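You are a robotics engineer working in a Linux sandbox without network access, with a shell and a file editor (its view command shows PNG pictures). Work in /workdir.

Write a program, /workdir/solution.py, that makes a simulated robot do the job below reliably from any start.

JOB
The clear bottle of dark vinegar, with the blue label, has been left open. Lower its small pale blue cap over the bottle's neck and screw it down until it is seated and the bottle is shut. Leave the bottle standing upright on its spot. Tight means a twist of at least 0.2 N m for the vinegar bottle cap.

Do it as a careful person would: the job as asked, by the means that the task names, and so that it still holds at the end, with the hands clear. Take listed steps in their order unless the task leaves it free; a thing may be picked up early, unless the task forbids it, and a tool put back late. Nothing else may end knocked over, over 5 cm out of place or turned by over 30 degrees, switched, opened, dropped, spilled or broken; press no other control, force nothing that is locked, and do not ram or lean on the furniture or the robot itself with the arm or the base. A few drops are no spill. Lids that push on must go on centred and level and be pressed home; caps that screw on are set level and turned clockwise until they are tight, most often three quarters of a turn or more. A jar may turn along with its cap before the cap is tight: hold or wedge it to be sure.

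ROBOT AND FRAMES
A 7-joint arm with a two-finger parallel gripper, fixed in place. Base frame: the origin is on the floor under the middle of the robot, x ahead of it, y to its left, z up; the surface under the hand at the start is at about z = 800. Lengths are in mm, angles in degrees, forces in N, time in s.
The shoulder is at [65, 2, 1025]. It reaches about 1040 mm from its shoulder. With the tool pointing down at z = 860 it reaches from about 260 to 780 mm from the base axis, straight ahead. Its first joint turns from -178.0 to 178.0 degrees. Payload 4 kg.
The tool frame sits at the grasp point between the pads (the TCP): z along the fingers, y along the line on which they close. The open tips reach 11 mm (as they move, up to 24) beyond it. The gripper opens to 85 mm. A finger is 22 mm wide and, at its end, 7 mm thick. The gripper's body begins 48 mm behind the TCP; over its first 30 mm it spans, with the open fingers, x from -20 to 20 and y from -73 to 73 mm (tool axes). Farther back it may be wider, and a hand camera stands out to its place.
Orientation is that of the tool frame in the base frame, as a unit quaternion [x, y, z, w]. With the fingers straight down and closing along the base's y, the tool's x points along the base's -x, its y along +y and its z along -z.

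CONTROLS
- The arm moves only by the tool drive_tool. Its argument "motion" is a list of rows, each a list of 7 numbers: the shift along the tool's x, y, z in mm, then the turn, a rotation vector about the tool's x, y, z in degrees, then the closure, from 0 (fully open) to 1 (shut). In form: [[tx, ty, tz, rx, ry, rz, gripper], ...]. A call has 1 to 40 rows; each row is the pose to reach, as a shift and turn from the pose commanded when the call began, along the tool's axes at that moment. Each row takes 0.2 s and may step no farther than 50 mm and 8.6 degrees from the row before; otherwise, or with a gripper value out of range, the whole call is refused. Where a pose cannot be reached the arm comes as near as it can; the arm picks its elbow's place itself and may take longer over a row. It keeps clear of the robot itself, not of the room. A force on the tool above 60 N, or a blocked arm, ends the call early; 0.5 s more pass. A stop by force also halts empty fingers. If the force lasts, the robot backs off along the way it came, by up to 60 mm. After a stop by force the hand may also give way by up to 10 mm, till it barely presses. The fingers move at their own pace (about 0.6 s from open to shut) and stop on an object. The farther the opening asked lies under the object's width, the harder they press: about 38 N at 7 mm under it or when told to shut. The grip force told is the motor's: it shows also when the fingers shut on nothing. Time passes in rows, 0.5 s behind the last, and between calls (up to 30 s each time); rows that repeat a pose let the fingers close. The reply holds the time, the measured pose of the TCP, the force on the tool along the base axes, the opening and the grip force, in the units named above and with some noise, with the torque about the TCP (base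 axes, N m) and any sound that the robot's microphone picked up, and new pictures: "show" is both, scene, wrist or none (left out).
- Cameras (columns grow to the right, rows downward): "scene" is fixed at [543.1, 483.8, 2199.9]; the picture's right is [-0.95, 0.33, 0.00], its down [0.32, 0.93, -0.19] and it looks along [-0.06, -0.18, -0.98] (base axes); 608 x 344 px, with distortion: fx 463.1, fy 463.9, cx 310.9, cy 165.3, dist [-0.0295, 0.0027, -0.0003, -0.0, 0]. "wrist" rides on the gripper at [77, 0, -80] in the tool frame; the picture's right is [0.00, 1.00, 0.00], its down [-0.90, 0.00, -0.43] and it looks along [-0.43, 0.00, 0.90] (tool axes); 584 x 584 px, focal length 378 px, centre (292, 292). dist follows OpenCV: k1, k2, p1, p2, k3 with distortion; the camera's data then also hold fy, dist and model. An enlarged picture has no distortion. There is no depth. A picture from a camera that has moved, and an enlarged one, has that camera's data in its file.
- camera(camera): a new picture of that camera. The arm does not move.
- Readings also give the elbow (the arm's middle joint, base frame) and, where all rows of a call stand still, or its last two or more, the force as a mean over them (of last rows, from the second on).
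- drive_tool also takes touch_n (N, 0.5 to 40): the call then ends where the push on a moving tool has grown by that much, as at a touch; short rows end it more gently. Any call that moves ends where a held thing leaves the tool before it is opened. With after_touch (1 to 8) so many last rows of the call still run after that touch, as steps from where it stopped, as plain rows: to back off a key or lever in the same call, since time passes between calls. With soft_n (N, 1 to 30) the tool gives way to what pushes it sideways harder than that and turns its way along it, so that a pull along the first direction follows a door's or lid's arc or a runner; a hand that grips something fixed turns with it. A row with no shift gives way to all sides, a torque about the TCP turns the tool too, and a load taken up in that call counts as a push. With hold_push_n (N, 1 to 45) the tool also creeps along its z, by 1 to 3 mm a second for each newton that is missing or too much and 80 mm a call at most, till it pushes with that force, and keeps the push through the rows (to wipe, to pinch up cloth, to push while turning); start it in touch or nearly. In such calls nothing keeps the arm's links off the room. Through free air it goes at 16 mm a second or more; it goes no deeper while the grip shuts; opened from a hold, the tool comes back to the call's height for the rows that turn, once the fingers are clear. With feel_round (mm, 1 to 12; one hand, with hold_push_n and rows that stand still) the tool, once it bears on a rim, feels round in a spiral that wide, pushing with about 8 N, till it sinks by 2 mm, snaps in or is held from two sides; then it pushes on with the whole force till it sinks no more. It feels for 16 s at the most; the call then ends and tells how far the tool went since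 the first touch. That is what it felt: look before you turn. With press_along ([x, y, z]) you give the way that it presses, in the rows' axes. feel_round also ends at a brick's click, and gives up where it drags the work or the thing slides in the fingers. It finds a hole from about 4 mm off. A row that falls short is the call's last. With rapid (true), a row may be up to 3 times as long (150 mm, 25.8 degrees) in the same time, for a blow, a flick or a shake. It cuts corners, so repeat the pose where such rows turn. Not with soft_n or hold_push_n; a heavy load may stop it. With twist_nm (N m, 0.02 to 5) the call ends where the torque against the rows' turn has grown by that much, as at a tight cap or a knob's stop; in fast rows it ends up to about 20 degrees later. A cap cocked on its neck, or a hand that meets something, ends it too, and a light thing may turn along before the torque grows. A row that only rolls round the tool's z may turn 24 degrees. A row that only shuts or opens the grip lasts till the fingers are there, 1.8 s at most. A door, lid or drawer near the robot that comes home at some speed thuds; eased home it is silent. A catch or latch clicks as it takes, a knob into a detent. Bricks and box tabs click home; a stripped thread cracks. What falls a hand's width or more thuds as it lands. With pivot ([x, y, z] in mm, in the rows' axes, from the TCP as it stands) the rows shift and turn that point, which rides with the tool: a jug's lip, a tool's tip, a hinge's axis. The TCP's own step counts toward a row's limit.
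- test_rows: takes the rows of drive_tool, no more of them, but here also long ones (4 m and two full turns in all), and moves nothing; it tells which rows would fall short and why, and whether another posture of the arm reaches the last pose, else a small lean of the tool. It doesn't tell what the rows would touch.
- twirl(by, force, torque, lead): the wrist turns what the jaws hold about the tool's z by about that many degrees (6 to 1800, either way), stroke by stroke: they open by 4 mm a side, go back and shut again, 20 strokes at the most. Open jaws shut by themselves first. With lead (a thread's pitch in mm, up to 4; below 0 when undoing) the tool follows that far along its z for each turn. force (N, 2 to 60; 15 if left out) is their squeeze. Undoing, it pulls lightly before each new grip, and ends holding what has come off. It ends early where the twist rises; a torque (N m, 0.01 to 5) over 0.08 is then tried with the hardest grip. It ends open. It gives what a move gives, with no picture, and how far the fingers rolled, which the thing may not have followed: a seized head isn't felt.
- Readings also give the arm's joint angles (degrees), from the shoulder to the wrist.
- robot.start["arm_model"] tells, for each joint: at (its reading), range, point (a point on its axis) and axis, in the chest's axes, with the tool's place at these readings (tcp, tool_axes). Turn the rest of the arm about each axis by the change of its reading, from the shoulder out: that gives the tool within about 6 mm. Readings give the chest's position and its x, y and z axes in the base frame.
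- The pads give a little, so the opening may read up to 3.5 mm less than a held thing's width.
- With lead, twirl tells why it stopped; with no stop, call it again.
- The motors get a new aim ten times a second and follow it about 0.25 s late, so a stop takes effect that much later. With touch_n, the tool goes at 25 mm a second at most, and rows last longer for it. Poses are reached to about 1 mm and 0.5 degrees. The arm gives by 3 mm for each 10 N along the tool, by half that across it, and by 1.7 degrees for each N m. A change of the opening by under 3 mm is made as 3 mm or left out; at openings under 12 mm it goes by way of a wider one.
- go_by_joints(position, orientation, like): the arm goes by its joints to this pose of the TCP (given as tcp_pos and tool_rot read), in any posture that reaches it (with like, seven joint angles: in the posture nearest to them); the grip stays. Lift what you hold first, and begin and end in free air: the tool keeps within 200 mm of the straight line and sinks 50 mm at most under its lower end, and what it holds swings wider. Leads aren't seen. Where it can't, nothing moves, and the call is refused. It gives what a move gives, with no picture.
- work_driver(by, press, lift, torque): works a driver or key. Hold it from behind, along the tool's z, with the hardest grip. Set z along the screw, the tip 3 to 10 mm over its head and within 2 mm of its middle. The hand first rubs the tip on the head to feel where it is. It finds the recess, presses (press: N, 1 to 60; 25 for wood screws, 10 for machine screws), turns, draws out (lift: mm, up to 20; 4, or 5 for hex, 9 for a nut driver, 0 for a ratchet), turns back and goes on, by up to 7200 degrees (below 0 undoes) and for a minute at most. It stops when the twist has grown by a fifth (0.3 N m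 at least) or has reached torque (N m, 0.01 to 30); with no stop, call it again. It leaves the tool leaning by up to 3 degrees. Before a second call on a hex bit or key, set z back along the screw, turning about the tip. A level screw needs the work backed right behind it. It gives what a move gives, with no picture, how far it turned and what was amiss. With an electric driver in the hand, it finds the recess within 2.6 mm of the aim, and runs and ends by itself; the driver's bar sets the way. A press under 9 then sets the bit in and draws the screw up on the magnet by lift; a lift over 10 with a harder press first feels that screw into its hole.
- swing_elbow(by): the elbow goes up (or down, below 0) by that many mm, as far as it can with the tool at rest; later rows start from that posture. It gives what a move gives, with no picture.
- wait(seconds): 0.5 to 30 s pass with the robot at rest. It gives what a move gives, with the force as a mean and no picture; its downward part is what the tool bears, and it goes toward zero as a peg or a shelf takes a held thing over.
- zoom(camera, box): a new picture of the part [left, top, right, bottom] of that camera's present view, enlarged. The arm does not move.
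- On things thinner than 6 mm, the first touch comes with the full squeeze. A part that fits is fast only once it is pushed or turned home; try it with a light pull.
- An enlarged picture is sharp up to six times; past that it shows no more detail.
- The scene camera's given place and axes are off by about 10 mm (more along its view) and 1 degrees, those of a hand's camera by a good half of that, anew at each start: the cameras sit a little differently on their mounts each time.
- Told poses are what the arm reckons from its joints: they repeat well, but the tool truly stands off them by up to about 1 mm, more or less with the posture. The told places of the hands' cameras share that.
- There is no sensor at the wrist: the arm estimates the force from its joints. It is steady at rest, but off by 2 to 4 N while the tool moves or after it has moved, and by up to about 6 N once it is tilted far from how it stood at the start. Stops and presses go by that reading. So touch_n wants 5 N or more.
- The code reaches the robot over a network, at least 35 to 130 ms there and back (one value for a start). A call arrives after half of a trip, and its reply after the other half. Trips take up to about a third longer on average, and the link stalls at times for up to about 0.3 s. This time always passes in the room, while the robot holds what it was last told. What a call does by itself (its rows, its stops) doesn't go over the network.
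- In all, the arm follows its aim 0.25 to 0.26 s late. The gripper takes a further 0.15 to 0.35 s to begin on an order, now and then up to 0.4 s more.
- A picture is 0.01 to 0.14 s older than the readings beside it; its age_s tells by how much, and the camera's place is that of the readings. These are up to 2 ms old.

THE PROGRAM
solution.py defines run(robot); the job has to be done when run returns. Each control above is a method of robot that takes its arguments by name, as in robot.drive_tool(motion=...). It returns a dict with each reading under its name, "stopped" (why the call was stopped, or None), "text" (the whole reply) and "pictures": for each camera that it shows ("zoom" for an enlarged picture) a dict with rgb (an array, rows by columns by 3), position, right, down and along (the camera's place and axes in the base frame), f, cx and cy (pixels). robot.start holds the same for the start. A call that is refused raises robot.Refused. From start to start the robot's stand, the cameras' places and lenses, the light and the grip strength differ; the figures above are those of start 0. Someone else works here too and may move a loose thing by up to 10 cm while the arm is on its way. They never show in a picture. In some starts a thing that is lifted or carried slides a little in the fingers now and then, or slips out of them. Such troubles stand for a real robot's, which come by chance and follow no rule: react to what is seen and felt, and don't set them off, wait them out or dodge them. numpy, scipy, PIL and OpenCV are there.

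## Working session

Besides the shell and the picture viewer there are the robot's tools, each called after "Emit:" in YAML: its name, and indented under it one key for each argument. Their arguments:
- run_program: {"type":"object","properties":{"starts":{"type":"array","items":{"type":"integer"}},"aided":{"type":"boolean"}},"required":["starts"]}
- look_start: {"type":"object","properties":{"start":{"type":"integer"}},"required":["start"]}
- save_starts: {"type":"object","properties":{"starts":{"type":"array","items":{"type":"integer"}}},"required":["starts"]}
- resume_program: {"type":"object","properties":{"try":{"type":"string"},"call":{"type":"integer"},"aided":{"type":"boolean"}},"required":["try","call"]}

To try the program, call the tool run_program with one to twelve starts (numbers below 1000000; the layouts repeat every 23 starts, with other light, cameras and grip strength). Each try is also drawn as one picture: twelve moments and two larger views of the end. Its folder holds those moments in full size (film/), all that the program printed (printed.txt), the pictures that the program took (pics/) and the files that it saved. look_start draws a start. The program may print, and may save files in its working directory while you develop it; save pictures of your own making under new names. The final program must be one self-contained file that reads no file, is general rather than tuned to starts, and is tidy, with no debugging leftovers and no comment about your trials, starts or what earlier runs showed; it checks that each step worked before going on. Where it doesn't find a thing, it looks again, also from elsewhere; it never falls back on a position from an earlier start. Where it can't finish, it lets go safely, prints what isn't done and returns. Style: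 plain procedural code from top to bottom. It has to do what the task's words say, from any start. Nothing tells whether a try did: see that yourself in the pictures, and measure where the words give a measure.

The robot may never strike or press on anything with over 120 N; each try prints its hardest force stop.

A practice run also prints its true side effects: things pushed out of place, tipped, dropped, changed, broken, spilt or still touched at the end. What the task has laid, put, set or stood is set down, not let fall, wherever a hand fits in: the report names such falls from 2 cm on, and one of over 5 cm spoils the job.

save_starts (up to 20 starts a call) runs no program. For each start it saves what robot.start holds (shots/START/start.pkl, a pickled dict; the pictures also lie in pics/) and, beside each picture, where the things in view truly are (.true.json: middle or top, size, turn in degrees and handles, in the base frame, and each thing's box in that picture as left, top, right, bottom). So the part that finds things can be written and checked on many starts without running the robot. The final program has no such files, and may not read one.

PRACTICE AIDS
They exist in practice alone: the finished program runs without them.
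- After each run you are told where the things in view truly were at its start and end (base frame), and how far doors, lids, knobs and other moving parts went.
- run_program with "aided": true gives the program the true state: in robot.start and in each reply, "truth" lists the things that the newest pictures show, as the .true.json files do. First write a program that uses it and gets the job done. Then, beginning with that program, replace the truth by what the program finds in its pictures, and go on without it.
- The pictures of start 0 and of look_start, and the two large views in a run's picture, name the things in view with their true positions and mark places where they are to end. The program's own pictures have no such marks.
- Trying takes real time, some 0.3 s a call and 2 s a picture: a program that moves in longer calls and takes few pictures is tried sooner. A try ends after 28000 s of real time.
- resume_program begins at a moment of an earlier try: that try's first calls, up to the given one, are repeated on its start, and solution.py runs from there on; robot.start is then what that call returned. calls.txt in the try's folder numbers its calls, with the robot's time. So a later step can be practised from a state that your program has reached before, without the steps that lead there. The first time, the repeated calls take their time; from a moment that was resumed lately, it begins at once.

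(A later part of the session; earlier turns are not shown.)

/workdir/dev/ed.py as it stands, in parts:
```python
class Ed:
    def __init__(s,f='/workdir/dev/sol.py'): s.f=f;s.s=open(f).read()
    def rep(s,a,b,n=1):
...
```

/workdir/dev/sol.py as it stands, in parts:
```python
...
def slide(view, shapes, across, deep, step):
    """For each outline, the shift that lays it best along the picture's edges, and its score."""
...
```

```bash
cd /workdir; sed -n 430,900p dev/sol.py
```

```text
# ---------------------------------------------------------------- finding things

def calibrate(arm, view):
    """Find how the wrist camera sits on its mount from the open fingers in its picture."""
    shape = pad_outline(*hand_pose(arm))
    told = make_view(view)
    (shift, score), = slide(told, [shape], 21, 21, 0.7)
    mount, share = fit(view, lambda x: draw(make_view(view, x), shape), np.r_[-shift @ told['axes'], 0, 0, 0],
                       np.array([8, 8, 8, 0.6, 0.6, 0.6]), 6)
    note('mount', mount, score, share)
    if share > 0.75:
        arm['mounts']['wrist'] = mount
    return share > 0.75


def spot_neck(arm, view):
    for spot in neck_spots(view)[:3]:
        neck = fit_neck(enlarge(arm, view, spot, 55), spot, 32, 60)
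        if neck is not None:
            return neck
    return None


def survey(arm):
    """Look along the counter till the camera is calibrated and the bottle's open neck is found."""
    calibrated, neck = False, None
    for way, azimuth in ((35, 65), (25, 45), (45, 85), (0, 20), (-30, -10), (65, 105)):
        axes = tool_axes(azimuth, 35)
        position = 480 * heading(way) + (TABLE + 330) * UP
        try:
            arm['reply'] = arm['robot'].go_by_joints(
                position=(position - axes @ GRASP).tolist(), orientation=Rotation.from_matrix(axes).as_quat().tolist(),
                like=(POSTURE + [way - 35, 0, 0, 0, 0, 0, 0]).tolist())
        except arm['robot'].Refused:
            continue
        move(arm, position, axes)
        view = look(arm)
        calibrated = calibrated or calibrate(arm, view)
        if neck is None:
            neck = spot_neck(arm, dict(make_view(view, arm['mounts']['wrist']), camera='wrist'))
        if calibrated and neck is not None:
            return neck
    raise Unfinished('the open bottle was not found' if calibrated else 'the wrist camera could not be calibrated')


def spot_cap(arm, camera, expected=None):
    """The cap, whichever way up it is, or None. The bottle's label, of like colour, is passed over."""
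    view = look(arm, camera)
    label = arm['neck'] - (LABEL_DROP + 15) * UP - view['eye']
    spots = [spot for spot in cap_spots(view) if np.linalg.norm(np.cross(unit(spot - view['eye']), label)) > 75]
    likely = [UP, -UP]
    if expected is not None:
        spots = [spot for spot in spots if np.linalg.norm(spot - expected[0]) < 170][:2] + [expected[0]]
        likely += [expected[1], -expected[1]] if abs(expected[1][2]) < 0.98 else []
    fallen = [turned(UP, lean * heading(way)) for lean in range(15, 180, 15)
              for way in np.arange(0, 360, 14 / np.sin(np.radians(lean)))]
    caps = []
    for spot in spots[:3]:
        close = enlarge(arm, view, spot, 55)
        for axes, across, step in ((likely, 24, 1.4), (fallen, 12, 2.0)):
            caps.append(fit_cap(close, spot, axes, across, 50, step, least=0.58))
            if caps[-1] is not None and caps[-1][2] > 0.76:
                return caps[-1]
    return max(filter(None, caps), key=lambda cap: cap[2], default=None)


def find_cap(arm):
    """The cap's rough place: from above, or with the hand's camera from one place after another."""
    cap = spot_cap(arm, 'scene')
    for way in (20, 45, -5, -30):
        if cap is not None:
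            break
        hop(arm, 450 * heading(way) + (TABLE + 280) * UP, tool_axes(way + 60, 5))
        cap = spot_cap(arm, 'wrist') or spot_cap(arm, 'scene')
    if cap is None:
        raise Unfinished('the cap was not found')
    return np.r_[cap[0][:2], TABLE + 30], UP


def cap_near(view, cap, pivot, pitches, reach):
    """The cap close to where it is expected, perhaps turned about the pivot; or None."""
    return fit_cap(view, cap[0], [turned(cap[1], pitch * pivot) for pitch in pitches], reach, reach, reach / 13)


def held_cap(arm, view):
    """The cap in the fingers, also where it has slid in them."""
    point, axes = hand_pose(arm)
    expected = point + axes @ arm['held'][0], axes @ arm['held'][1]
    cap = (cap_near(view, expected, axes[:, 1], range(-18, 19, 6), 9)
           or cap_near(look(arm), expected, axes[:, 1], range(-90, 91, 6), 15))
    if cap is None:
        raise CapLost('the cap cannot be made out in the fingers')
    record_grip(arm, cap)


def record_grip(arm, cap):
    """Keep the cap's middle and axis as they lie in the hand."""
    point, axes = hand_pose(arm)
    arm['held'] = (cap[0] - point) @ axes, cap[1] @ axes


def upright_tilt(arm):
    """The hand's tilt at which the held cap stands upright."""
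    axis = arm['held'][1]
    return np.degrees(np.arctan2(-axis[0], -axis[2]))


# ---------------------------------------------------------------- the steps

def grasp_pose(arm, cap, blocked):
    """The hand's pose for taking the cap, another one for each time that its way was blocked.

    A cap that has fallen is taken from above, to be set down on the clear spot where it first
    stood. There the hand leans over, so that it can turn the cap upright by quarter turns.
    """
    middle, axis = cap[:2]
    source, usual = arm['source'] or (middle, bearing(middle) + 70)
    standing = abs(axis[2]) > 0.93
    azimuth = usual + (0, -50, 50)[blocked % 3] if standing else azimuth_of(axis)
    if np.linalg.norm((middle - source)[:2]) < 45 and (standing or angle_between(axis, heading(usual)) < 30):
        return (middle + GRASP_HEIGHT * (UP if standing else axis),
                tool_axes(azimuth, TILT if axis[2] > 0.93 else TILT - 90))
    lean = np.clip((np.linalg.norm(middle[:2]) - 680) / 4, 0, 30)
    axes = tool_axes(azimuth if standing else azimuth + 90 * (blocked % 2), 0)
    return middle + 3 * UP, turned(axes, lean * heading(bearing(middle) - 90))


def pick_cap(arm, cap, blocked):
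    """Close in on the cap, looking again at each stage, and lift it."""
    set_opening(arm, WIDE)
    back = 190
    for _ in range(8):
        if np.linalg.norm((cap[0] - arm['neck'])[:2]) < 125 or np.linalg.norm(cap[0][:2]) > 800:
            raise Unfinished('the cap lies out of safe reach')
        point, axes = grasp_pose(arm, cap, blocked)
        if back == 190:
            hop(arm, point - back * axes[:, 2], axes)
            seen = spot_cap(arm, 'wrist', cap)
        else:
            move(arm, point - back * axes[:, 2], axes, step=12, within=3, touch_n=12)
            seen = fit_cap(enlarge(arm, look(arm), cap[0], 36), cap[0], [cap[1], -cap[1]], 10, 10, least=0.5)
        if seen is None and back == 190:
            raise CapLost('the cap is no longer where it was seen')
        goal = grasp_pose(arm, seen or cap, blocked)
        if seen is None or np.linalg.norm(goal[0] - point) > 45 or np.trace(goal[1].T @ axes) < 2.85:
            back = 190
        elif back == 0:
            break
        else:
            back = 50 if back == 190 else 0
        cap = seen or cap
    else:
        raise Blocked('the cap cannot be made out from this side')
    if np.linalg.norm(goal[0] - hand_pose(arm)[0]) > 1.2:
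        move(arm, *goal, within=1.0)
    grip_cap(arm)
    record_grip(arm, seen)
    if abs(arm['reply']['opening'] - (26 if abs(arm['held'][1][1]) > 0.7 else 35)) > 3.5:
        raise Blocked('the fingers have caught something besides the cap')
    arm['holding'] = True
    arm['source'] = arm['source'] or (seen[0], azimuth_of(axes[:, 1]) - 90)
    note('picked az', azimuth_of(axes[:, 1]) - 90, arm['reply']['gripper_force'], 'tilt', upright_tilt(arm))
    move(arm, goal[0] + 60 * UP, axes, step=20)


def lower(arm, point, axes, depth):
    """Go straight down from above a pose till something is touched; how far below it, or None."""
    arm['aim'] = hand_pose(arm)
    stopped = drive(arm, path(arm['aim'], (point - depth * UP, axes), 2), touch_n=6)
    arm['aim'] = hand_pose(arm)
    return point[2] - arm['aim'][0][2] if stopped else None


def put_back(arm):
    """Set the held cap down where it first stood, upright or as near to it as the grip allows."""
    middle, azimuth = arm['source']
    offset, axis = arm['held']
    if abs(axis[1]) > 0.7:
        axes = tool_axes(azimuth + 90, 0)
    else:
        axes = tool_axes(azimuth, min((upright_tilt(arm) + 33) % 90 - 33, TILT + 3))
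    point = middle - axes @ offset
    hop(arm, point + 60 * UP, axes)
    move(arm, point + 20 * UP, axes, step=15)
    lower(arm, point, axes, 25)
    set_opening(arm, WIDE)
    return middle, axes @ axis


def find_neck(arm):
    """Look at the neck past the held cap, from one side and then from others. Returns the view."""
    neck = arm['neck']
    for side, back, height in ((20, 120, 120), (35, 150, 160), (5, 200, 200)):
        azimuth = bearing(neck) + side
        rise(arm, neck[2] + 50)
        move(arm, neck - back * heading(azimuth) + height * UP, tool_axes(azimuth))
        view = look(arm)
        seen = fit_neck(enlarge(arm, view, neck, 40), neck, 15, 25)
        seen = spot_neck(arm, view) if seen is None else seen
        if seen is not None:
            arm['neck'] = seen
            return view
    raise Unfinished('the bottle is no longer in view')


def level_pose(arm, foot, azimuth):
    """The hand's pose that holds the cap level with its lower end at the given point."""
    offset, axis = arm['held']
    axes = tool_axes(azimuth, np.clip(upright_tilt(arm), TILT - 10, TILT + 15))
    if angle_between(axes @ axis, UP) > 6:
        raise CapLost('the cap has slid too far in the fingers')
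    return foot - axes @ (offset - CAP_HALF * axis), axes


def put_cap_on(arm):
    """Carry the cap to the bottle and lower it level over the neck; where it lands on the rim, try again."""
    view = find_neck(arm)
    for attempt in range(8):
        azimuth = bearing(arm['neck']) + STROKE[0] - 5
        held_cap(arm, view)
        move(arm, *level_pose(arm, arm['neck'] + 20 * UP, azimuth), step=25)
        close = enlarge(arm, look(arm), arm['neck'] + 14 * UP, 42)
        neck = fit_neck(close, arm['neck'], 9, 10)
        held_cap(arm, close)
        if neck is None:
            view = find_neck(arm)
            continue
        arm['neck'] = neck
        nudge = 1.1 * heading(azimuth + 90 * attempt) if 1 < attempt < 6 else 0
        point, axes = level_pose(arm, neck + nudge, azimuth)
        move(arm, point + 3 * UP, axes, step=10, within=0.45)
        depth = lower(arm, point, axes, 36)
        note('depth', depth, 'az', azimuth)
        if depth is not None and depth > 15:
            set_opening(arm, CLEAR)
            return
        move(arm, point + 20 * UP, axes, step=10)
        view = look(arm)
    raise Unfinished('the cap does not go over the neck')


def pressed(point, azimuth, push, contact=GRASP):
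    """The pose to aim at so that the yielding arm pushes straight down on a point with a force."""
    lever = point - SHOULDER
    sag = Rotation.from_rotvec(np.cross(lever, -push * UP) / STIFFNESS)
    axes = sag.as_matrix() @ tool_axes(azimuth, TILT - 0.013 * push)
    place = SHOULDER + sag.apply(lever) - 0.1 * push * heading(bearing(point) + 30)
    return place - axes @ (contact - GRASP), axes


def inspect(arm, middle):
    """Bring the open hand round to the start of a stroke and measure the cap and the label."""
    neck = arm['neck']
    for height, reach in ((GRASP_HEIGHT, 9), (12, 9), (25, 16)):
        move(arm, middle + height * UP, tool_axes(bearing(neck) + STROKE[0]), within=2)
        view = look(arm)
        cap = fit_cap(view, middle, [UP], reach, reach, reach / 13)
        if cap is not None and angle_between(cap[1], UP) < 6:
            return cap[0], label_band(view, np.r_[cap[0][:2], neck[2]])
    raise Unfinished('the cap does not sit level on the neck')


def turn_gripped(arm, middle, start, end, push):
    """Grip the cap, push it down, turn it about its own axis and let go."""
    point = middle + GRASP_HEIGHT * UP
    move(arm, point, tool_axes(start), within=0.6)
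    arm['aim'] = point, tool_axes(start)
    grip_cap(arm)
    poses = [pressed(point, start, share * push) for share in (0.35, 0.7, 1, 1)]
    poses += [pressed(point, azimuth, push) for azimuth in np.linspace(start, end, 9)[1:]]
    poses += [pressed(point, end, share * push) for share in (1, 0.55, 0.2, 0, 0)]
    drive(arm, poses)
    set_opening(arm, CLEAR)


def run_down(arm):
    """Turn the cap stroke by stroke till the bottle, held by a light push, starts to turn along.

    The bottle is then turned back by its cap. A cap that binds before it has sunk is undone first.
    """
    first, last = bearing(arm['neck']) + np.array(STROKE)
    middle, band = inspect(arm, arm['neck'] - 6 * UP)
    note('placed', middle - arm['neck'])
    loose, strokes = middle[2], 0
    for _ in range(30):
        turn_gripped(arm, middle, first, last, 11)
        strokes += 1
        middle, now = inspect(arm, middle)
        turn = label_turn(band, now)
        note('after', middle - arm['neck'], turn)
        if turn <= 5:
            continue
        turn_gripped(arm, middle, first - min(turn, 30), first, 0)
        middle = inspect(arm, middle)[0]
        if strokes > 6 or middle[2] < loose - 1.5:
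            return middle, band
        for _ in range(strokes + 1):
            turn_gripped(arm, middle, last, first, 11)
        middle, band = inspect(arm, middle)
        strokes = 0
    raise Unfinished('the cap turns without seating')


def twist_by_tips(arm, middle):
    """Twist the cap with the finger tips on its top, pushing so hard that the bottle cannot spin.

    A grip would slide down the cap under this push. The tips skid at about 0.35 N m.
    Returns whether they bore the push and kept their place.
    """
    top = middle + (CAP_HALF + 0.4) * UP
    start, end = bearing(top) + np.array(TWIST)
    rise(arm, top[2] + 26)
    set_opening(arm, TIP_GAP)
    point, axes = pressed(top, start, 0, TIPS)
    move(arm, point + 3 * UP, axes, within=0.5)
    arm['aim'] = point + 3 * UP, axes
    free = arm['reply']['contact_force'][2]
    drive(arm, [pressed(top, start, push, TIPS) for push in (0, 5, 11, 17, 22, 22, 22)])
    loaded = abs(arm['reply']['contact_force'][2] - free - 22) < 6
    note('press', arm['reply']['contact_force'][2] - free, hand_pose(arm)[0] - point)
    pushes = np.linspace(22, TIGHTENING_PUSH, 6)
    poses = [pressed(top, start, push, TIPS) for push in pushes]
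    poses += [pressed(top, azimuth, TIGHTENING_PUSH, TIPS) for azimuth in np.linspace(start, end, 7)]
    poses += [pressed(top, end, push, TIPS) for push in (*pushes[::-1], 22)]
    if not loaded or drive(arm, poses):
        rise(arm, top[2] + 26)
        return False
    drift = hand_pose(arm)[0] - pressed(top, end, 0, TIPS)[0]
    held = np.linalg.norm(drift) < 3 and arm['reply']['contact_force'][2] - free > 15
    note('twist', arm['reply']['contact_force'][2] - free, drift, arm['reply']['opening'])
    drive(arm, [pressed(top, end, push, TIPS) for push in (15, 8, 2, -4, -4)])
    return held


def tighten(arm, middle, band):
    """Twist till the tips have turned well beyond the thread's end, or the loaded bottle turns along."""
    first = bearing(arm['neck']) + STROKE[0]
    twists = 0
    for _ in range(8):
        twists += twist_by_tips(arm, middle)
        set_opening(arm, CLEAR)
        move(arm, hand_pose(arm)[0], tool_axes(first))
        middle, now = inspect(arm, middle)
        note('tight', middle - arm['neck'], label_turn(band, now), twists)
        if twists == 4 or (twists > 1 and label_turn(band, now) > 10):
            return
    raise Unfinished('the finger tips do not keep their place on the cap')


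def withdraw(arm):
    """Take the open hand up and back, away from the bottle and the wall."""
    point, axes = hand_pose(arm)
    rise(arm, point[2] + 35)
    move(arm, point - 110 * heading(bearing(point) + 20) + 70 * UP, axes)


def capped(arm):
    """Whether the cap is seen level and down over the neck, with the bottle on its spot."""
    seat = arm['neck'] - 7 * UP
    for _ in range(2):
        cap = fit_cap(enlarge(arm, look(arm), seat, 45), seat, [UP], 20, 20, 1.3, least=0.5)
        if cap is not None:
            note('final', cap[0] - seat, angle_between(cap[1], UP))
            return np.linalg.norm(cap[0] - seat) < 20 and cap[0][2] < seat[2] + 8 and angle_between(cap[1], UP) < 6
    return False


def note(*words):
    print(*[np.round(w, 2) if isinstance(w, (np.ndarray, np.floating, float)) else w for w in words])


def let_go(arm):
    """End safely: a held cap is set down, and the open hand goes up."""
    try:
        if arm['holding']:
            put_back(arm)
    except CapLost:
        print('The cap is no longer in the fingers.')
    set_opening(arm, max(CLEAR, arm['reply']['opening']))
    rise(arm, TABLE + 280)


def bring_cap(arm):
    """Fetch the cap and put it on, gripping it anew if it is not held right or gets lost."""
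    cap, blocked, troubles = None, 0, 0
    for _ in range(16):
        try:
            pick_cap(arm, cap or find_cap(arm), blocked)
            blocked = 0
            held_cap(arm, look(arm))
            if abs(upright_tilt(arm) - TILT) < 14 and abs(arm['held'][1][1]) < 0.7:
                put_cap_on(arm)
                return
            cap = put_back(arm)
        except (CapLost, Blocked) as trouble:
            cap, blocked, troubles = None, blocked + isinstance(trouble, Blocked), troubles + 1
            if troubles > 6:
                raise
            print(f'Fetching the cap anew: {trouble}.')
            let_go(arm)
            if np.linalg.norm((hand_pose(arm)[0] - arm['neck'])[:2]) < 30 and capped(arm):
                move(arm, arm['neck'] + 40 * UP, tool_axes(bearing(arm['neck']) + STROKE[0]), step=15)
                return
    raise Unfinished('the cap cannot be gripped the right way up')


def run(robot):
    arm = {'robot': robot, 'reply': robot.start, 'closure': 0.0, 'holding': False, 'source': None,
           'mounts': {'wrist': np.zeros(6), 'scene': np.zeros(6)}}
    arm['aim'] = hand_pose(arm)
    undone = 'the cap is not on the bottle'
    try:
        arm['neck'] = survey(arm)
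        bring_cap(arm)
        undone = 'the cap is not screwed down'
        middle, band = run_down(arm)
        undone = 'the cap is screwed down but not tightened'
        tighten(arm, middle, band)
        undone = 'the cap is tightened, but the last check failed'
        withdraw(arm)
        if not capped(arm):
            raise Unfinished('the shut bottle is not seen upright on its spot')
        print('Done: the cap is seated and tightened, and the bottle stands upright on its spot.')
    except (Unfinished, robot.Refused) as trouble:
        print(f'Not done: {undone}, because {trouble}.')
        try:
            let_go(arm)
        except (Unfinished, robot.Refused) as trouble:
            print(f'The hand could not be cleared, because {trouble}.')
```

```bash
cd /workdir; cat > dev/build.py <<'EOF'
import re,ast
s=open('/workdir/dev/sol.py').read()
s=re.sub(r"def note\(\*words\):\n.*\n\n\n","",s)
s=re.sub(r"^ *note\(.*\n","",s,flags=re.M)
s=s.replace("(shift, score), = slide(told,","(shift, _), = slide(told,")
open('/workdir/solution.py','w').write(s)
t=ast.parse(s)
# unused names
names=[n.id for n in ast.walk(t) if isinstance(n,ast.Name) and isinstance(n.ctx,ast.Load)]
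for n in t.body:
    if isinstance(n,(ast.FunctionDef,ast.ClassDef)) and n.name not in names and n.name!='run': print('unused def',n.name)
    if isinstance(n,ast.Assign):
        for x in n.targets:
            if x.id not in names: print('unused const',x.id)
for f in ast.walk(t):
    if isinstance(f,ast.FunctionDef):
        st={n.id for n in ast.walk(f) if isinstance(n,ast.Name) and isinstance(n.ctx,ast.Store)}|{a.arg for a in f.args.args}
        ld={n.id for n in ast.walk(f) if isinstance(n,ast.Name) and isinstance(n.ctx,ast.Load)}
        if st-ld-{'_'}: print(f.name,'unused',st-ld-{'_'})
print(len(s.splitlines()),'lines; longest',max(map(len,s.splitlines())))
EOF
python3 dev/build.py; grep -n "note\|open(\|pickle" solution.py; OMP_NUM_THREADS=1 python3 -c "import solution; print('ok')"; diff dev/sol.py solution.py; cat dev/sum3.py; ls runs | tail -3
```

```text
845 lines; longest 119
ok
274d273
<     note('neck', top, score, share)
292d290
<     note('cap', *cap)
438c436
<     (shift, score), = slide(told, [shape], 21, 21, 0.7)
---
>     (shift, _), = slide(told, [shape], 21, 21, 0.7)
441d438
<     note('mount', mount, score, share)
593d589
<     note('picked az', azimuth_of(axes[:, 1]) - 90, arm['reply']['gripper_force'], 'tilt', upright_tilt(arm))
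664d659
<         note('depth', depth, 'az', azimuth)
714d708
<     note('placed', middle - arm['neck'])
721d714
<         note('after', middle - arm['neck'], turn)
751d743
<     note('press', arm['reply']['contact_force'][2] - free, hand_pose(arm)[0] - point)
761d752
<     note('twist', arm['reply']['contact_force'][2] - free, drift, arm['reply']['opening'])
775d765
<         note('tight', middle - arm['neck'], label_turn(band, now), twists)
794d783
<             note('final', cap[0] - seat, angle_between(cap[1], UP))
797,800d785
< 
< 
< def note(*words):
<     print(*[np.round(w, 2) if isinstance(w, (np.ndarray, np.floating, float)) else w for w in words])
import sys,re,glob
for d in sorted(sum([glob.glob('/workdir/runs/'+a+'*') for a in sys.argv[1:]],[])):
    print(d[14:],open(d+'/printed.txt').read().replace('Fetching the cap anew: ','').replace('\n',' | ')[:420])
    for l in open(d+'/notes.txt'):
        if re.match(r'\d+ (DROP|picked|depth|placed|  !)',l) and 'changed by as much' not in l: print('    ',re.sub(r' b\[.*','',l.strip())[:110])
029_start65
029_start66
029_start67
```

Emit:
run_program:
  starts: [68,69,70,71,72,73,74,75,76,77,78,79]

```text
start 68: the program ran to its end; ended at 288 s after 167 calls; force stops 0; side effects: none; picture: runs/030_start68/film.png
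truly, at the start (base frame, mm): vinegar bottle middle [593.0, 584.0, 899.0], turned -31.0 degrees; glass wok lid middle [225.0, 338.0, 839.0], turned -45.0 degrees; vinegar bottle cap middle [417.0, 177.0, 831.0], turned -45.0 degrees; bamboo chopping board middle [395.0, 247.0, 809.0], turned -45.0 degrees; small rice bowl middle [478.0, 409.0, 828.0], turned -65.0 degrees; piece of raw pork middle [480.0, 412.0, 824.0]; leek middle [513.0, 281.0, 829.0], turned -45.0 degrees
truly, at the end (base frame, mm): vinegar bottle middle [596.0, 581.0, 899.0], turned -33.0 degrees; vinegar bottle cap middle [596.0, 581.0, 990.0], turned 30.0 degrees; salt jar lid middle [524.0, 624.0, 896.0], turned to -0.0 degrees (shut 0.0, open 85.0); large soup bowl middle [624.0, 449.0, 855.0], turned 105.0 degrees; oil jug lid middle [461.0, 682.0, 962.0], turned to -0.0 degrees (shut 0.0, open 85.0); white china plate middle [626.0, 451.0, 823.0], turned -41.0 degrees; piece of raw pork middle [480.0, 412.0, 824.0]; small rice bowl middle [478.0, 409.0, 828.0], turned -65.0 degrees; white china plate middle [628.0, 452.0, 817.0], turned 55.0 degrees; steel plate middle [630.0, 454.0, 812.0], turned -45.0 degrees; glass salt jar middle [512.0, 624.0, 845.0], turned -179.0 degrees; glass oil jug middle [451.0, 678.0, 877.0], turned -160.0 degrees; leek middle [513.0, 281.0, 829.0], turned -45.0 degrees; sugar jar lid middle [396.0, 757.0, 896.0], turned to -0.0 degrees (shut 0.0, open 85.0); bamboo chopping board middle [395.0, 247.0, 809.0], turned -45.0 degrees; dish soap pump middle [337.0, 807.0, 1042.0], slid to -0.0 (shut 0.0, open 16.0)
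truly, parts that move: salt jar lid turns from 0 (shut) to 85 (open) degrees: -0 at the start, -0 to -0 on the way, -0 at the end; oil jug lid turns from 0 (shut) to 85 (open) degrees: -0 at the start, -0 to -0 on the way, -0 at the end; sugar jar lid turns from 0 (shut) to 85 (open) degrees: -0 at the start, -0 to -0 on the way, -0 at the end; dish soap pump slides from 0 (shut) to 16 (open) mm: -0 at the start, -0 to -0 on the way, -0 at the end
Done: the cap is seated and tightened, and the bottle stands upright on its spot.

start 69: the program ran to its end; ended at 266 s after 153 calls; force stops 0; side effects: none; picture: runs/030_start69/film.png
truly, at the start (base frame, mm): vinegar bottle middle [628.0, 548.0, 899.0], turned -31.0 degrees; glass wok lid middle [260.0, 303.0, 839.0], turned -45.0 degrees; pink dish rag middle [220.0, 731.0, 1063.0], its own corners [[208.0, 776.0, 990.0], [201.0, 721.0, 990.0], [220.0, 680.0, 1003.0], [240.0, 759.0, 989.0]], 21% lying open
truly, at the end (base frame, mm): vinegar bottle middle [631.0, 550.0, 899.0], turned -37.0 degrees; vinegar bottle cap middle [631.0, 550.0, 990.0], turned 22.0 degrees; salt jar lid middle [559.0, 589.0, 896.0], turned to -0.0 degrees (shut 0.0, open 85.0); large soup bowl middle [660.0, 414.0, 855.0], turned 105.0 degrees; oil jug lid middle [497.0, 646.0, 962.0], turned to -0.0 degrees (shut 0.0, open 85.0); piece of raw pork middle [515.0, 377.0, 824.0]; white china plate middle [661.0, 416.0, 823.0], turned -41.0 degrees; small rice bowl middle [513.0, 374.0, 828.0], turned -65.0 degrees; white china plate middle [664.0, 417.0, 817.0], turned 55.0 degrees; glass salt jar middle [547.0, 589.0, 845.0], turned -179.0 degrees; steel plate middle [665.0, 418.0, 812.0],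 turned -45.0 degrees; glass oil jug middle [486.0, 643.0, 877.0], turned -160.0 degrees; leek middle [548.0, 245.0, 829.0], turned -45.0 degrees; sugar jar lid middle [431.0, 722.0, 896.0], turned to -0.0 degrees (shut 0.0, open 85.0); bamboo chopping board middle [430.0, 211.0, 809.0], turned -45.0 degrees; dish soap pump middle [372.0, 772.0, 1042.0], slid to -0.0 (shut 0.0, open 16.0)
truly, parts that move: oil jug lid turns from 0 (shut) to 85 (open) degrees: -0 at the start, -0 to -0 on the way, -0 at the end; salt jar lid turns from 0 (shut) to 85 (open) degrees: -0 at the start, -0 to -0 on the way, -0 at the end; sugar jar lid turns from 0 (shut) to 85 (open) degrees: -0 at the start, -0 to -0 on the way, -0 at the end; dish soap pump slides from 0 (shut) to 16 (open) mm: -0 at the start, -0 to -0 on the way, -0 at the end
Done: the cap is seated and tightened, and the bottle stands upright on its spot.

start 70: the program ran to its end; ended at 272 s after 159 calls; force stops 0; side effects: none; picture: runs/030_start70/film.png
truly, at the start (base frame, mm): vinegar bottle middle [557.0, 619.0, 899.0], turned -31.0 degrees; vinegar bottle cap middle [382.0, 212.0, 831.0], turned -45.0 degrees; scrap of leek skin middle [259.0, 151.0, 801.0], turned -40.0 degrees; bamboo chopping board middle [359.0, 282.0, 809.0], turned -45.0 degrees; leek middle [477.0, 316.0, 829.0], turned -45.0 degrees
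truly, at the end (base frame, mm): vinegar bottle middle [564.0, 620.0, 899.0], turned -40.0 degrees; vinegar bottle cap middle [564.0, 620.0, 990.0], turned 19.0 degrees; large soup bowl middle [589.0, 485.0, 855.0], turned 105.0 degrees; salt jar lid middle [488.0, 660.0, 896.0], turned to -0.0 degrees (shut 0.0, open 85.0); oil jug lid middle [426.0, 717.0, 962.0], turned to -0.0 degrees (shut 0.0, open 85.0); white china plate middle [590.0, 487.0, 823.0], turned -41.0 degrees; piece of raw pork middle [444.0, 448.0, 824.0]; small rice bowl middle [442.0, 445.0, 828.0], turned -65.0 degrees; steel plate middle [594.0, 489.0, 812.0], turned -45.0 degrees; glass salt jar middle [477.0, 659.0, 845.0], turned -179.0 degrees; glass oil jug middle [415.0, 714.0, 877.0], turned -160.0 degrees; leek middle [477.0, 316.0, 829.0], turned -45.0 degrees; sugar jar lid middle [360.0, 793.0, 896.0], turned to -0.0 degrees (shut 0.0, open 85.0); bamboo chopping board middle [359.0, 282.0, 809.0], turned -45.0 degrees; dip dish middle [771.0, 326.0, 815.0], turned -45.0 degrees; dish soap pump middle [301.0, 842.0, 1042.0], slid to -0.0 (shut 0.0, open 16.0)
truly, parts that move: kitchen scale tare button slides from 0 (shut) to 2 (open) mm: -0 at the start, -0 to -0 on the way, -0 at the end; salt jar lid turns from 0 (shut) to 85 (open) degrees: -0 at the start, -0 to -0 on the way, -0 at the end; oil jug lid turns from 0 (shut) to 85 (open) degrees: -0 at the start, -0 to -0 on the way, -0 at the end; sugar jar lid turns from 0 (shut) to 85 (open) degrees: -0 at the start, -0 to -0 on the way, -0 at the end; dish soap pump slides from 0 (shut) to 16 (open) mm: -0 at the start, -0 to -0 on the way, -0 at the end
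Done: the cap is seated and tightened, and the bottle stands upright on its spot.

start 71: the program ran to its end; ended at 258 s after 155 calls; force stops 0; side effects: none; picture: runs/030_start71/film.png
truly, at the start (base frame, mm): vinegar bottle middle [593.0, 584.0, 899.0], turned -31.0 degrees; glass wok lid middle [224.0, 338.0, 839.0], turned -45.0 degrees; vinegar bottle cap middle [417.0, 177.0, 831.0], turned -45.0 degrees; bamboo chopping board middle [394.0, 247.0, 809.0], turned -45.0 degrees; leek middle [512.0, 281.0, 829.0], turned -45.0 degrees; small rice bowl middle [478.0, 410.0, 828.0], turned -65.0 degrees; piece of raw pork middle [480.0, 413.0, 824.0]
truly, at the end (base frame, mm): vinegar bottle middle [593.0, 583.0, 899.0], turned -40.0 degrees; vinegar bottle cap middle [593.0, 583.0, 990.0], turned 22.0 degrees; salt jar lid middle [524.0, 624.0, 896.0], turned to -0.0 degrees (shut 0.0, open 85.0); large soup bowl middle [624.0, 449.0, 855.0], turned 105.0 degrees; oil jug lid middle [461.0, 682.0, 962.0], turned to -0.0 degrees (shut 0.0, open 85.0); white china plate middle [626.0, 451.0, 823.0], turned -41.0 degrees; white china plate middle [628.0, 452.0, 817.0], turned 55.0 degrees; steel plate middle [629.0, 454.0, 812.0], turned -45.0 degrees; glass salt jar middle [512.0, 624.0, 845.0], turned -179.0 degrees; glass oil jug middle [451.0, 678.0, 877.0], turned -160.0 degrees; leek middle [512.0, 281.0, 829.0], turned -45.0 degrees; sugar jar lid middle [396.0, 757.0, 896.0], turned to -0.0 degrees (shut 0.0, open 85.0); bamboo chopping board middle [394.0, 247.0, 809.0], turned -45.0 degrees; dish soap pump middle [336.0, 807.0, 1042.0], slid to -0.0 (shut 0.0, open 16.0); glass sugar jar middle [384.0,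 755.0, 845.0], turned -167.0 degrees; dip dish middle [806.0, 290.0, 815.0], turned -45.0 degrees
truly, parts that move: salt jar lid turns from 0 (shut) to 85 (open) degrees: -0 at the start, -0 to -0 on the way, -0 at the end; oil jug lid turns from 0 (shut) to 85 (open) degrees: -0 at the start, -0 to -0 on the way, -0 at the end; sugar jar lid turns from 0 (shut) to 85 (open) degrees: -0 at the start, -0 to -0 on the way, -0 at the end; dish soap pump slides from 0 (shut) to 16 (open) mm: -0 at the start, -0 to -0 on the way, -0 at the end
Done: the cap is seated and tightened, and the bottle stands upright on its spot.

start 72: the program ran to its end; ended at 261 s after 154 calls; force stops 0; side effects: none; picture: runs/030_start72/film.png
truly, at the start (base frame, mm): vinegar bottle middle [628.0, 549.0, 899.0], turned -31.0 degrees; vinegar bottle cap middle [452.0, 142.0, 831.0], turned -45.0 degrees; scrap of leek skin middle [330.0, 80.0, 801.0], turned -40.0 degrees; bamboo chopping board middle [430.0, 212.0, 809.0], turned -45.0 degrees
truly, at the end (base frame, mm): vinegar bottle middle [633.0, 548.0, 899.0], turned -38.0 degrees; vinegar bottle cap middle [633.0, 548.0, 990.0], turned 21.0 degrees; salt jar lid middle [559.0, 589.0, 896.0], turned to -0.0 degrees (shut 0.0, open 85.0); large soup bowl middle [659.0, 414.0, 855.0], turned 105.0 degrees; oil jug lid middle [496.0, 647.0, 962.0], turned to -0.0 degrees (shut 0.0, open 85.0); white china plate middle [661.0, 416.0, 823.0], turned -41.0 degrees; piece of raw pork middle [515.0, 377.0, 824.0]; small rice bowl middle [513.0, 374.0, 828.0], turned -65.0 degrees; white china plate middle [663.0, 417.0, 817.0], turned 55.0 degrees; glass salt jar middle [547.0, 589.0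, 845.0], turned -179.0 degrees; steel plate middle [665.0, 419.0, 812.0], turned -45.0 degrees; glass oil jug middle [486.0, 643.0, 877.0], turned -160.0 degrees; leek middle [548.0, 246.0, 829.0], turned -45.0 degrees; sugar jar lid middle [431.0, 722.0, 896.0], turned to -0.0 degrees (shut 0.0, open 85.0); bamboo chopping board middle [430.0, 212.0, 809.0], turned -45.0 degrees; dish soap pump middle [372.0, 772.0, 1042.0], slid to -0.0 (shut 0.0, open 16.0)
truly, parts that move: oil jug lid turns from 0 (shut) to 85 (open) degrees: -0 at the start, -0 to -0 on the way, -0 at the end; salt jar lid turns from 0 (shut) to 85 (open) degrees: -0 at the start, -0 to -0 on the way, -0 at the end; sugar jar lid turns from 0 (shut) to 85 (open) degrees: -0 at the start, -0 to -0 on the way, -0 at the end; dish soap pump slides from 0 (shut) to 16 (open) mm: -0 at the start, -0 to -0 on the way, -0 at the end
Done: the cap is seated and tightened, and the bottle stands upright on its spot.

start 73: the program ran to its end; ended at 271 s after 162 calls; force stops 0; side effects: none; picture: runs/030_start73/film.png
truly, at the start (base frame, mm): vinegar bottle middle [557.0, 619.0, 899.0], turned -31.0 degrees; glass wok lid middle [189.0, 374.0, 839.0], turned -45.0 degrees; bamboo chopping board middle [359.0, 282.0, 809.0], turned -45.0 degrees; vinegar bottle cap middle [382.0, 212.0, 831.0], turned -45.0 degrees; pink dish rag middle [149.0, 802.0, 1063.0], its own corners [[137.0, 847.0, 990.0], [130.0, 791.0, 990.0], [149.0, 751.0, 1003.0], [169.0, 830.0, 989.0]], 21% lying open
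truly, at the end (base frame, mm): vinegar bottle middle [557.0, 622.0, 899.0], turned -31.0 degrees; vinegar bottle cap middle [557.0, 622.0, 990.0], turned 28.0 degrees; salt jar lid middle [488.0, 660.0, 896.0], turned to -0.0 degrees (shut 0.0, open 85.0); large soup bowl middle [589.0, 485.0, 855.0], turned 105.0 degrees; oil jug lid middle [426.0, 717.0, 962.0], turned to -0.0 degrees (shut 0.0, open 85.0); white china plate middle [590.0, 487.0, 823.0], turned -41.0 degrees; piece of raw pork middle [444.0, 448.0, 824.0]; white china plate middle [593.0, 488.0, 817.0], turned 55.0 degrees; small rice bowl middle [442.0, 445.0, 828.0], turned -65.0 degrees; steel plate middle [594.0, 489.0, 812.0], turned -45.0 degrees; glass salt jar middle [476.0, 660.0, 845.0], turned -179.0 degrees; glass oil jug middle [415.0, 714.0, 877.0], turned -160.0 degrees; leek middle [477.0, 316.0, 829.0], turned -45.0 degrees; sugar jar lid middle [360.0, 793.0, 896.0], turned to -0.0 degrees (shut 0.0, open 85.0); bamboo chopping board middle [359.0, 282.0, 809.0], turned -45.0 degrees; dish soap pump middle [301.0, 842.0, 1042.0], slid to -0.0 (shut 0.0, open 16.0)
truly, parts that move: kitchen scale tare button slides from 0 (shut) to 2 (open) mm: -0 at the start, -0 to -0 on the way, -0 at the end; salt jar lid turns from 0 (shut) to 85 (open) degrees: -0 at the start, -0 to -0 on the way, -0 at the end; oil jug lid turns from 0 (shut) to 85 (open) degrees: -0 at the start, -0 to -0 on the way, -0 at the end; sugar jar lid turns from 0 (shut) to 85 (open) degrees: -0 at the start, -0 to -0 on the way, -0 at the end; dish soap pump slides from 0 (shut) to 16 (open) mm: -0 at the start, -0 to -0 on the way, -0 at the end
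Done: the cap is seated and tightened, and the bottle stands upright on its spot.

start 74: the program ran to its end; ended at 270 s after 157 calls; force stops 0; side effects: none; picture: runs/030_start74/film.png
truly, at the start (base frame, mm): vinegar bottle middle [593.0, 584.0, 899.0], turned -31.0 degrees; glass wok lid middle [224.0, 338.0, 839.0], turned -45.0 degrees; pink dish rag middle [185.0, 767.0, 1063.0], its own corners [[172.0, 812.0, 990.0], [166.0, 756.0, 990.0], [184.0, 716.0, 1003.0], [204.0, 794.0, 989.0]], 21% lying open
truly, at the end (base frame, mm): vinegar bottle middle [594.0, 582.0, 899.0], turned -41.0 degrees; vinegar bottle cap middle [594.0, 582.0, 990.0], turned 21.0 degrees; salt jar lid middle [524.0, 624.0, 896.0], turned to -0.0 degrees (shut 0.0, open 85.0); large soup bowl middle [624.0, 449.0, 855.0], turned 105.0 degrees; oil jug lid middle [461.0, 682.0, 962.0], turned to -0.0 degrees (shut 0.0, open 85.0); white china plate middle [626.0, 451.0, 823.0], turned -41.0 degrees; piece of raw pork middle [480.0, 413.0, 824.0]; small rice bowl middle [478.0, 410.0, 828.0], turned -65.0 degrees; white china plate middle [628.0, 452.0, 817.0], turned 55.0 degrees; steel plate middle [629.0, 454.0, 812.0], turned -45.0 degrees; glass salt jar middle [512.0, 624.0, 845.0], turned -179.0 degrees; glass oil jug middle [451.0, 678.0, 877.0], turned -160.0 degrees; leek middle [512.0, 281.0, 829.0], turned -45.0 degrees; sugar jar lid middle [396.0, 757.0, 896.0], turned to -0.0 degrees (shut 0.0, open 85.0); bamboo chopping board middle [394.0, 247.0, 809.0], turned -45.0 degrees; dish soap pump middle [336.0, 807.0, 1042.0], slid to -0.0 (shut 0.0, open 16.0)
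truly, parts that move: salt jar lid turns from 0 (shut) to 85 (open) degrees: -0 at the start, -0 to -0 on the way, -0 at the end; oil jug lid turns from 0 (shut) to 85 (open) degrees: -0 at the start, -0 to -0 on the way, -0 at the end; sugar jar lid turns from 0 (shut) to 85 (open) degrees: -0 at the start, -0 to -0 on the way, -0 at the end; dish soap pump slides from 0 (shut) to 16 (open) mm: -0 at the start, -0 to -0 on the way, -0 at the end
Done: the cap is seated and tightened, and the bottle stands upright on its spot.

start 75: the program ran to its end; ended at 275 s after 163 calls; force stops 0; side effects: none; picture: runs/030_start75/film.png
truly, at the start (base frame, mm): vinegar bottle middle [628.0, 549.0, 899.0], turned -31.0 degrees; glass wok lid middle [260.0, 303.0, 839.0], turned -45.0 degrees; bamboo chopping board middle [430.0, 212.0, 809.0], turned -45.0 degrees; vinegar bottle cap middle [452.0, 142.0, 831.0], turned -45.0 degrees; small rice bowl middle [513.0, 374.0, 828.0], turned -65.0 degrees; piece of raw pork middle [515.0, 377.0, 824.0]; pink dish rag middle [220.0, 731.0, 1063.0], its own corners [[208.0, 776.0, 990.0], [201.0, 721.0, 990.0], [219.0, 680.0, 1003.0], [239.0, 759.0, 989.0]], 21% lying open; lettuce leaf middle [246.0, 504.0, 714.0], turned -177.0 degrees
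truly, at the end (base frame, mm): vinegar bottle middle [631.0, 546.0, 899.0], turned -34.0 degrees; vinegar bottle cap middle [631.0, 546.0, 990.0], turned 26.0 degrees; salt jar lid middle [559.0, 589.0, 896.0], turned to -0.0 degrees (shut 0.0, open 85.0); large soup bowl middle [659.0, 414.0, 855.0], turned 105.0 degrees; oil jug lid middle [496.0, 647.0, 962.0], turned to -0.0 degrees (shut 0.0, open 85.0); piece of raw pork middle [515.0, 377.0, 824.0]; white china plate middle [661.0, 416.0, 823.0], turned -41.0 degrees; small rice bowl middle [513.0, 374.0, 828.0], turned -65.0 degrees; white china plate middle [663.0, 417.0, 817.0], turned 55.0 degrees; glass salt jar middle [547.0, 589.0, 845.0], turned -179.0 degrees; steel plate middle [665.0, 419.0, 812.0], turned -45.0 degrees; glass oil jug middle [486.0, 643.0, 877.0], turned -160.0 degrees; leek middle [548.0, 246.0, 829.0], turned -45.0 degrees; sugar jar lid middle [431.0, 722.0, 896.0], turned to -0.0 degrees (shut 0.0, open 85.0); bamboo chopping board middle [430.0, 212.0, 809.0], turned -45.0 degrees; dish soap pump middle [372.0, 772.0, 1042.0], slid to -0.0 (shut 0.0, open 16.0)
truly, parts that move: oil jug lid turns from 0 (shut) to 85 (open) degrees: -0 at the start, -0 to -0 on the way, -0 at the end; salt jar lid turns from 0 (shut) to 85 (open) degrees: -0 at the start, -0 to -0 on the way, -0 at the end; sugar jar lid turns from 0 (shut) to 85 (open) degrees: -0 at the start, -0 to -0 on the way, -0 at the end; dish soap pump slides from 0 (shut) to 16 (open) mm: -0 at the start, -0 to -0 on the way, -0 at the end
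Done: the cap is seated and tightened, and the bottle stands upright on its spot.

start 76: the program ran to its end; ended at 262 s after 152 calls; force stops 0; side effects: none; picture: runs/030_start76/film.png
truly, at the start (base frame, mm): vinegar bottle middle [557.0, 619.0, 899.0], turned -31.0 degrees; vinegar bottle cap middle [382.0, 212.0, 831.0], turned -45.0 degrees; bamboo chopping board middle [359.0, 282.0, 809.0], turned -45.0 degrees; scrap of leek skin middle [259.0, 151.0, 801.0], turned -40.0 degrees; leek middle [477.0, 316.0, 829.0], turned -45.0 degrees; glass wok lid middle [189.0, 374.0, 839.0], turned -45.0 degrees
truly, at the end (base frame, mm): vinegar bottle middle [562.0, 619.0, 899.0], turned -32.0 degrees; vinegar bottle cap middle [562.0, 619.0, 990.0], turned 30.0 degrees; large soup bowl middle [589.0, 485.0, 855.0], turned 105.0 degrees; salt jar lid middle [488.0, 660.0, 896.0], turned to -0.0 degrees (shut 0.0, open 85.0); oil jug lid middle [426.0, 717.0, 962.0], turned to -0.0 degrees (shut 0.0, open 85.0); white china plate middle [590.0, 487.0, 823.0], turned -41.0 degrees; white china plate middle [593.0, 488.0, 817.0], turned 55.0 degrees; piece of raw pork middle [444.0, 448.0, 824.0]; small rice bowl middle [442.0, 445.0, 828.0], turned -65.0 degrees; steel plate middle [594.0, 489.0, 812.0], turned -45.0 degrees; glass salt jar middle [477.0, 659.0, 845.0], turned -179.0 degrees; glass oil jug middle [415.0, 714.0, 877.0], turned -160.0 degrees; leek middle [477.0, 316.0, 829.0], turned -45.0 degrees; sugar jar lid middle [360.0, 793.0, 896.0], turned to -0.0 degrees (shut 0.0, open 85.0); bamboo chopping board middle [359.0, 282.0, 809.0], turned -45.0 degrees; dip dish middle [771.0, 326.0, 815.0], turned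 -45.0 degrees
truly, parts that move: kitchen scale tare button slides from 0 (shut) to 2 (open) mm: -0 at the start, -0 to -0 on the way, -0 at the end; salt jar lid turns from 0 (shut) to 85 (open) degrees: -0 at the start, -0 to -0 on the way, -0 at the end; oil jug lid turns from 0 (shut) to 85 (open) degrees: -0 at the start, -0 to -0 on the way, -0 at the end; sugar jar lid turns from 0 (shut) to 85 (open) degrees: -0 at the start, -0 to -0 on the way, -0 at the end; dish soap pump slides from 0 (shut) to 16 (open) mm: -0 at the start, -0 to -0 on the way, -0 at the end
Done: the cap is seated and tightened, and the bottle stands upright on its spot.

start 77: the program ran to its end; ended at 271 s after 153 calls; force stops 0; side effects: none; picture: runs/030_start77/film.png
truly, at the start (base frame, mm): vinegar bottle middle [593.0, 584.0, 899.0], turned -31.0 degrees; vinegar bottle cap middle [417.0, 177.0, 831.0], turned -45.0 degrees; scrap of leek skin middle [294.0, 116.0, 801.0], turned -40.0 degrees; bamboo chopping board middle [394.0, 247.0, 809.0], turned -45.0 degrees; leek middle [512.0, 281.0, 829.0], turned -45.0 degrees
truly, at the end (base frame, mm): vinegar bottle middle [594.0, 586.0, 899.0], turned -32.0 degrees; vinegar bottle cap middle [594.0, 586.0, 990.0], turned 29.0 degrees; salt jar lid middle [523.0, 624.0, 896.0], turned to -0.0 degrees (shut 0.0, open 85.0); large soup bowl middle [624.0, 449.0, 855.0], turned 105.0 degrees; oil jug lid middle [461.0, 682.0, 962.0], turned to -0.0 degrees (shut 0.0, open 85.0); white china plate middle [626.0, 451.0, 823.0], turned -41.0 degrees; piece of raw pork middle [480.0, 413.0, 824.0]; small rice bowl middle [478.0, 410.0, 828.0], turned -65.0 degrees; white china plate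 middle [628.0, 452.0, 817.0], turned 55.0 degrees; steel plate middle [629.0, 454.0, 812.0], turned -45.0 degrees; glass salt jar middle [512.0, 624.0, 845.0], turned -179.0 degrees; glass oil jug middle [451.0, 678.0, 877.0], turned -160.0 degrees; leek middle [512.0, 281.0, 829.0], turned -45.0 degrees; sugar jar lid middle [396.0, 757.0, 896.0], turned to -0.0 degrees (shut 0.0, open 85.0); bamboo chopping board middle [394.0, 247.0, 809.0], turned -45.0 degrees; dish soap pump middle [336.0, 807.0, 1042.0], slid to -0.0 (shut 0.0, open 16.0)
truly, parts that move: salt jar lid turns from 0 (shut) to 85 (open) degrees: -0 at the start, -0 to -0 on the way, -0 at the end; oil jug lid turns from 0 (shut) to 85 (open) degrees: -0 at the start, -0 to -0 on the way, -0 at the end; sugar jar lid turns from 0 (shut) to 85 (open) degrees: -0 at the start, -0 to -0 on the way, -0 at the end; dish soap pump slides from 0 (shut) to 16 (open) mm: -0 at the start, -0 to -0 on the way, -0 at the end
Done: the cap is seated and tightened, and the bottle stands upright on its spot.

start 78: the program ran to its end; ended at 263 s after 150 calls; force stops 0; side effects: none; picture: runs/030_start78/film.png
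truly, at the start (base frame, mm): vinegar bottle middle [628.0, 548.0, 899.0], turned -31.0 degrees; glass wok lid middle [260.0, 303.0, 839.0], turned -45.0 degrees; bamboo chopping board middle [430.0, 211.0, 809.0], turned -45.0 degrees; vinegar bottle cap middle [453.0, 141.0, 831.0], turned -45.0 degrees
truly, at the end (base frame, mm): vinegar bottle middle [629.0, 549.0, 899.0], turned -32.0 degrees; vinegar bottle cap middle [629.0, 549.0, 990.0], turned 33.0 degrees; salt jar lid middle [559.0, 589.0, 896.0], turned to -0.0 degrees (shut 0.0, open 85.0); large soup bowl middle [660.0, 414.0, 855.0], turned 105.0 degrees; oil jug lid middle [497.0, 646.0, 962.0], turned to -0.0 degrees (shut 0.0, open 85.0); piece of raw pork middle [515.0, 377.0, 824.0]; white china plate middle [661.0, 416.0, 823.0], turned -41.0 degrees; small rice bowl middle [513.0, 374.0, 828.0], turned -65.0 degrees; white china plate middle [664.0, 417.0, 817.0], turned 55.0 degrees; glass salt jar middle [547.0, 589.0, 845.0], turned -179.0 degrees; scrap of leek skin middle [588.0, 490.0, 801.0], turned 15.0 degrees; steel plate middle [665.0, 418.0, 812.0], turned -45.0 degrees; glass oil jug middle [486.0, 643.0, 877.0], turned -160.0 degrees; leek middle [548.0, 245.0, 829.0], turned -45.0 degrees; sugar jar lid middle [431.0, 722.0, 896.0], turned to -0.0 degrees (shut 0.0, open 85.0); bamboo chopping board middle [430.0, 211.0, 809.0], turned -45.0 degrees
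truly, parts that move: oil jug lid turns from 0 (shut) to 85 (open) degrees: -0 at the start, -0 to -0 on the way, -0 at the end; salt jar lid turns from 0 (shut) to 85 (open) degrees: -0 at the start, -0 to -0 on the way, -0 at the end; sugar jar lid turns from 0 (shut) to 85 (open) degrees: -0 at the start, -0 to -0 on the way, -0 at the end; dish soap pump slides from 0 (shut) to 16 (open) mm: -0 at the start, -0 to -0 on the way, -0 at the end
Done: the cap is seated and tightened, and the bottle stands upright on its spot.

start 79: the program ran to its end; ended at 272 s after 163 calls; force stops 0; side effects: none; picture: runs/030_start79/film.png
truly, at the start (base frame, mm): vinegar bottle middle [558.0, 619.0, 899.0], turned -31.0 degrees; glass wok lid middle [189.0, 374.0, 839.0], turned -45.0 degrees; vinegar bottle cap middle [382.0, 212.0, 831.0], turned -45.0 degrees; bamboo chopping board middle [359.0, 282.0, 809.0], turned -45.0 degrees; leek middle [477.0, 316.0, 829.0], turned -45.0 degrees; small rice bowl middle [443.0, 445.0, 828.0], turned -65.0 degrees
truly, at the end (base frame, mm): vinegar bottle middle [557.0, 618.0, 899.0], turned -33.0 degrees; vinegar bottle cap middle [557.0, 618.0, 990.0], turned 26.0 degrees; large soup bowl middle [589.0, 484.0, 855.0], turned 105.0 degrees; salt jar lid middle [488.0, 659.0, 896.0], turned to -0.0 degrees (shut 0.0, open 85.0); oil jug lid middle [426.0, 717.0, 962.0], turned to -0.0 degrees (shut 0.0, open 85.0); white china plate middle [591.0, 486.0, 823.0], turned -41.0 degrees; piece of raw pork middle [444.0, 448.0, 824.0]; small rice bowl middle [443.0, 445.0, 828.0], turned -65.0 degrees; white china plate middle [593.0, 488.0, 817.0], turned 55.0 degrees; steel plate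 middle [594.0, 489.0, 812.0], turned -45.0 degrees; glass salt jar middle [477.0, 659.0, 845.0], turned -179.0 degrees; glass oil jug middle [416.0, 713.0, 877.0], turned -160.0 degrees; leek middle [477.0, 316.0, 829.0], turned -45.0 degrees; sugar jar lid middle [361.0, 793.0, 896.0], turned to -0.0 degrees (shut 0.0, open 85.0); bamboo chopping board middle [359.0, 282.0, 809.0], turned -45.0 degrees; dish soap pump middle [301.0, 842.0, 1042.0], slid to -0.0 (shut 0.0, open 16.0)
truly, parts that move: kitchen scale tare button slides from 0 (shut) to 2 (open) mm: -0 at the start, -0 to -0 on the way, -0 at the end; salt jar lid turns from 0 (shut) to 85 (open) degrees: -0 at the start, -0 to -0 on the way, -0 at the end; oil jug lid turns from 0 (shut) to 85 (open) degrees: -0 at the start, -0 to -0 on the way, -0 at the end; sugar jar lid turns from 0 (shut) to 85 (open) degrees: -0 at the start, -0 to -0 on the way, -0 at the end; dish soap pump slides from 0 (shut) to 16 (open) mm: -0 at the start, -0 to -0 on the way, -0 at the end
Done: the cap is seated and tightened, and the bottle stands upright on its spot.
```

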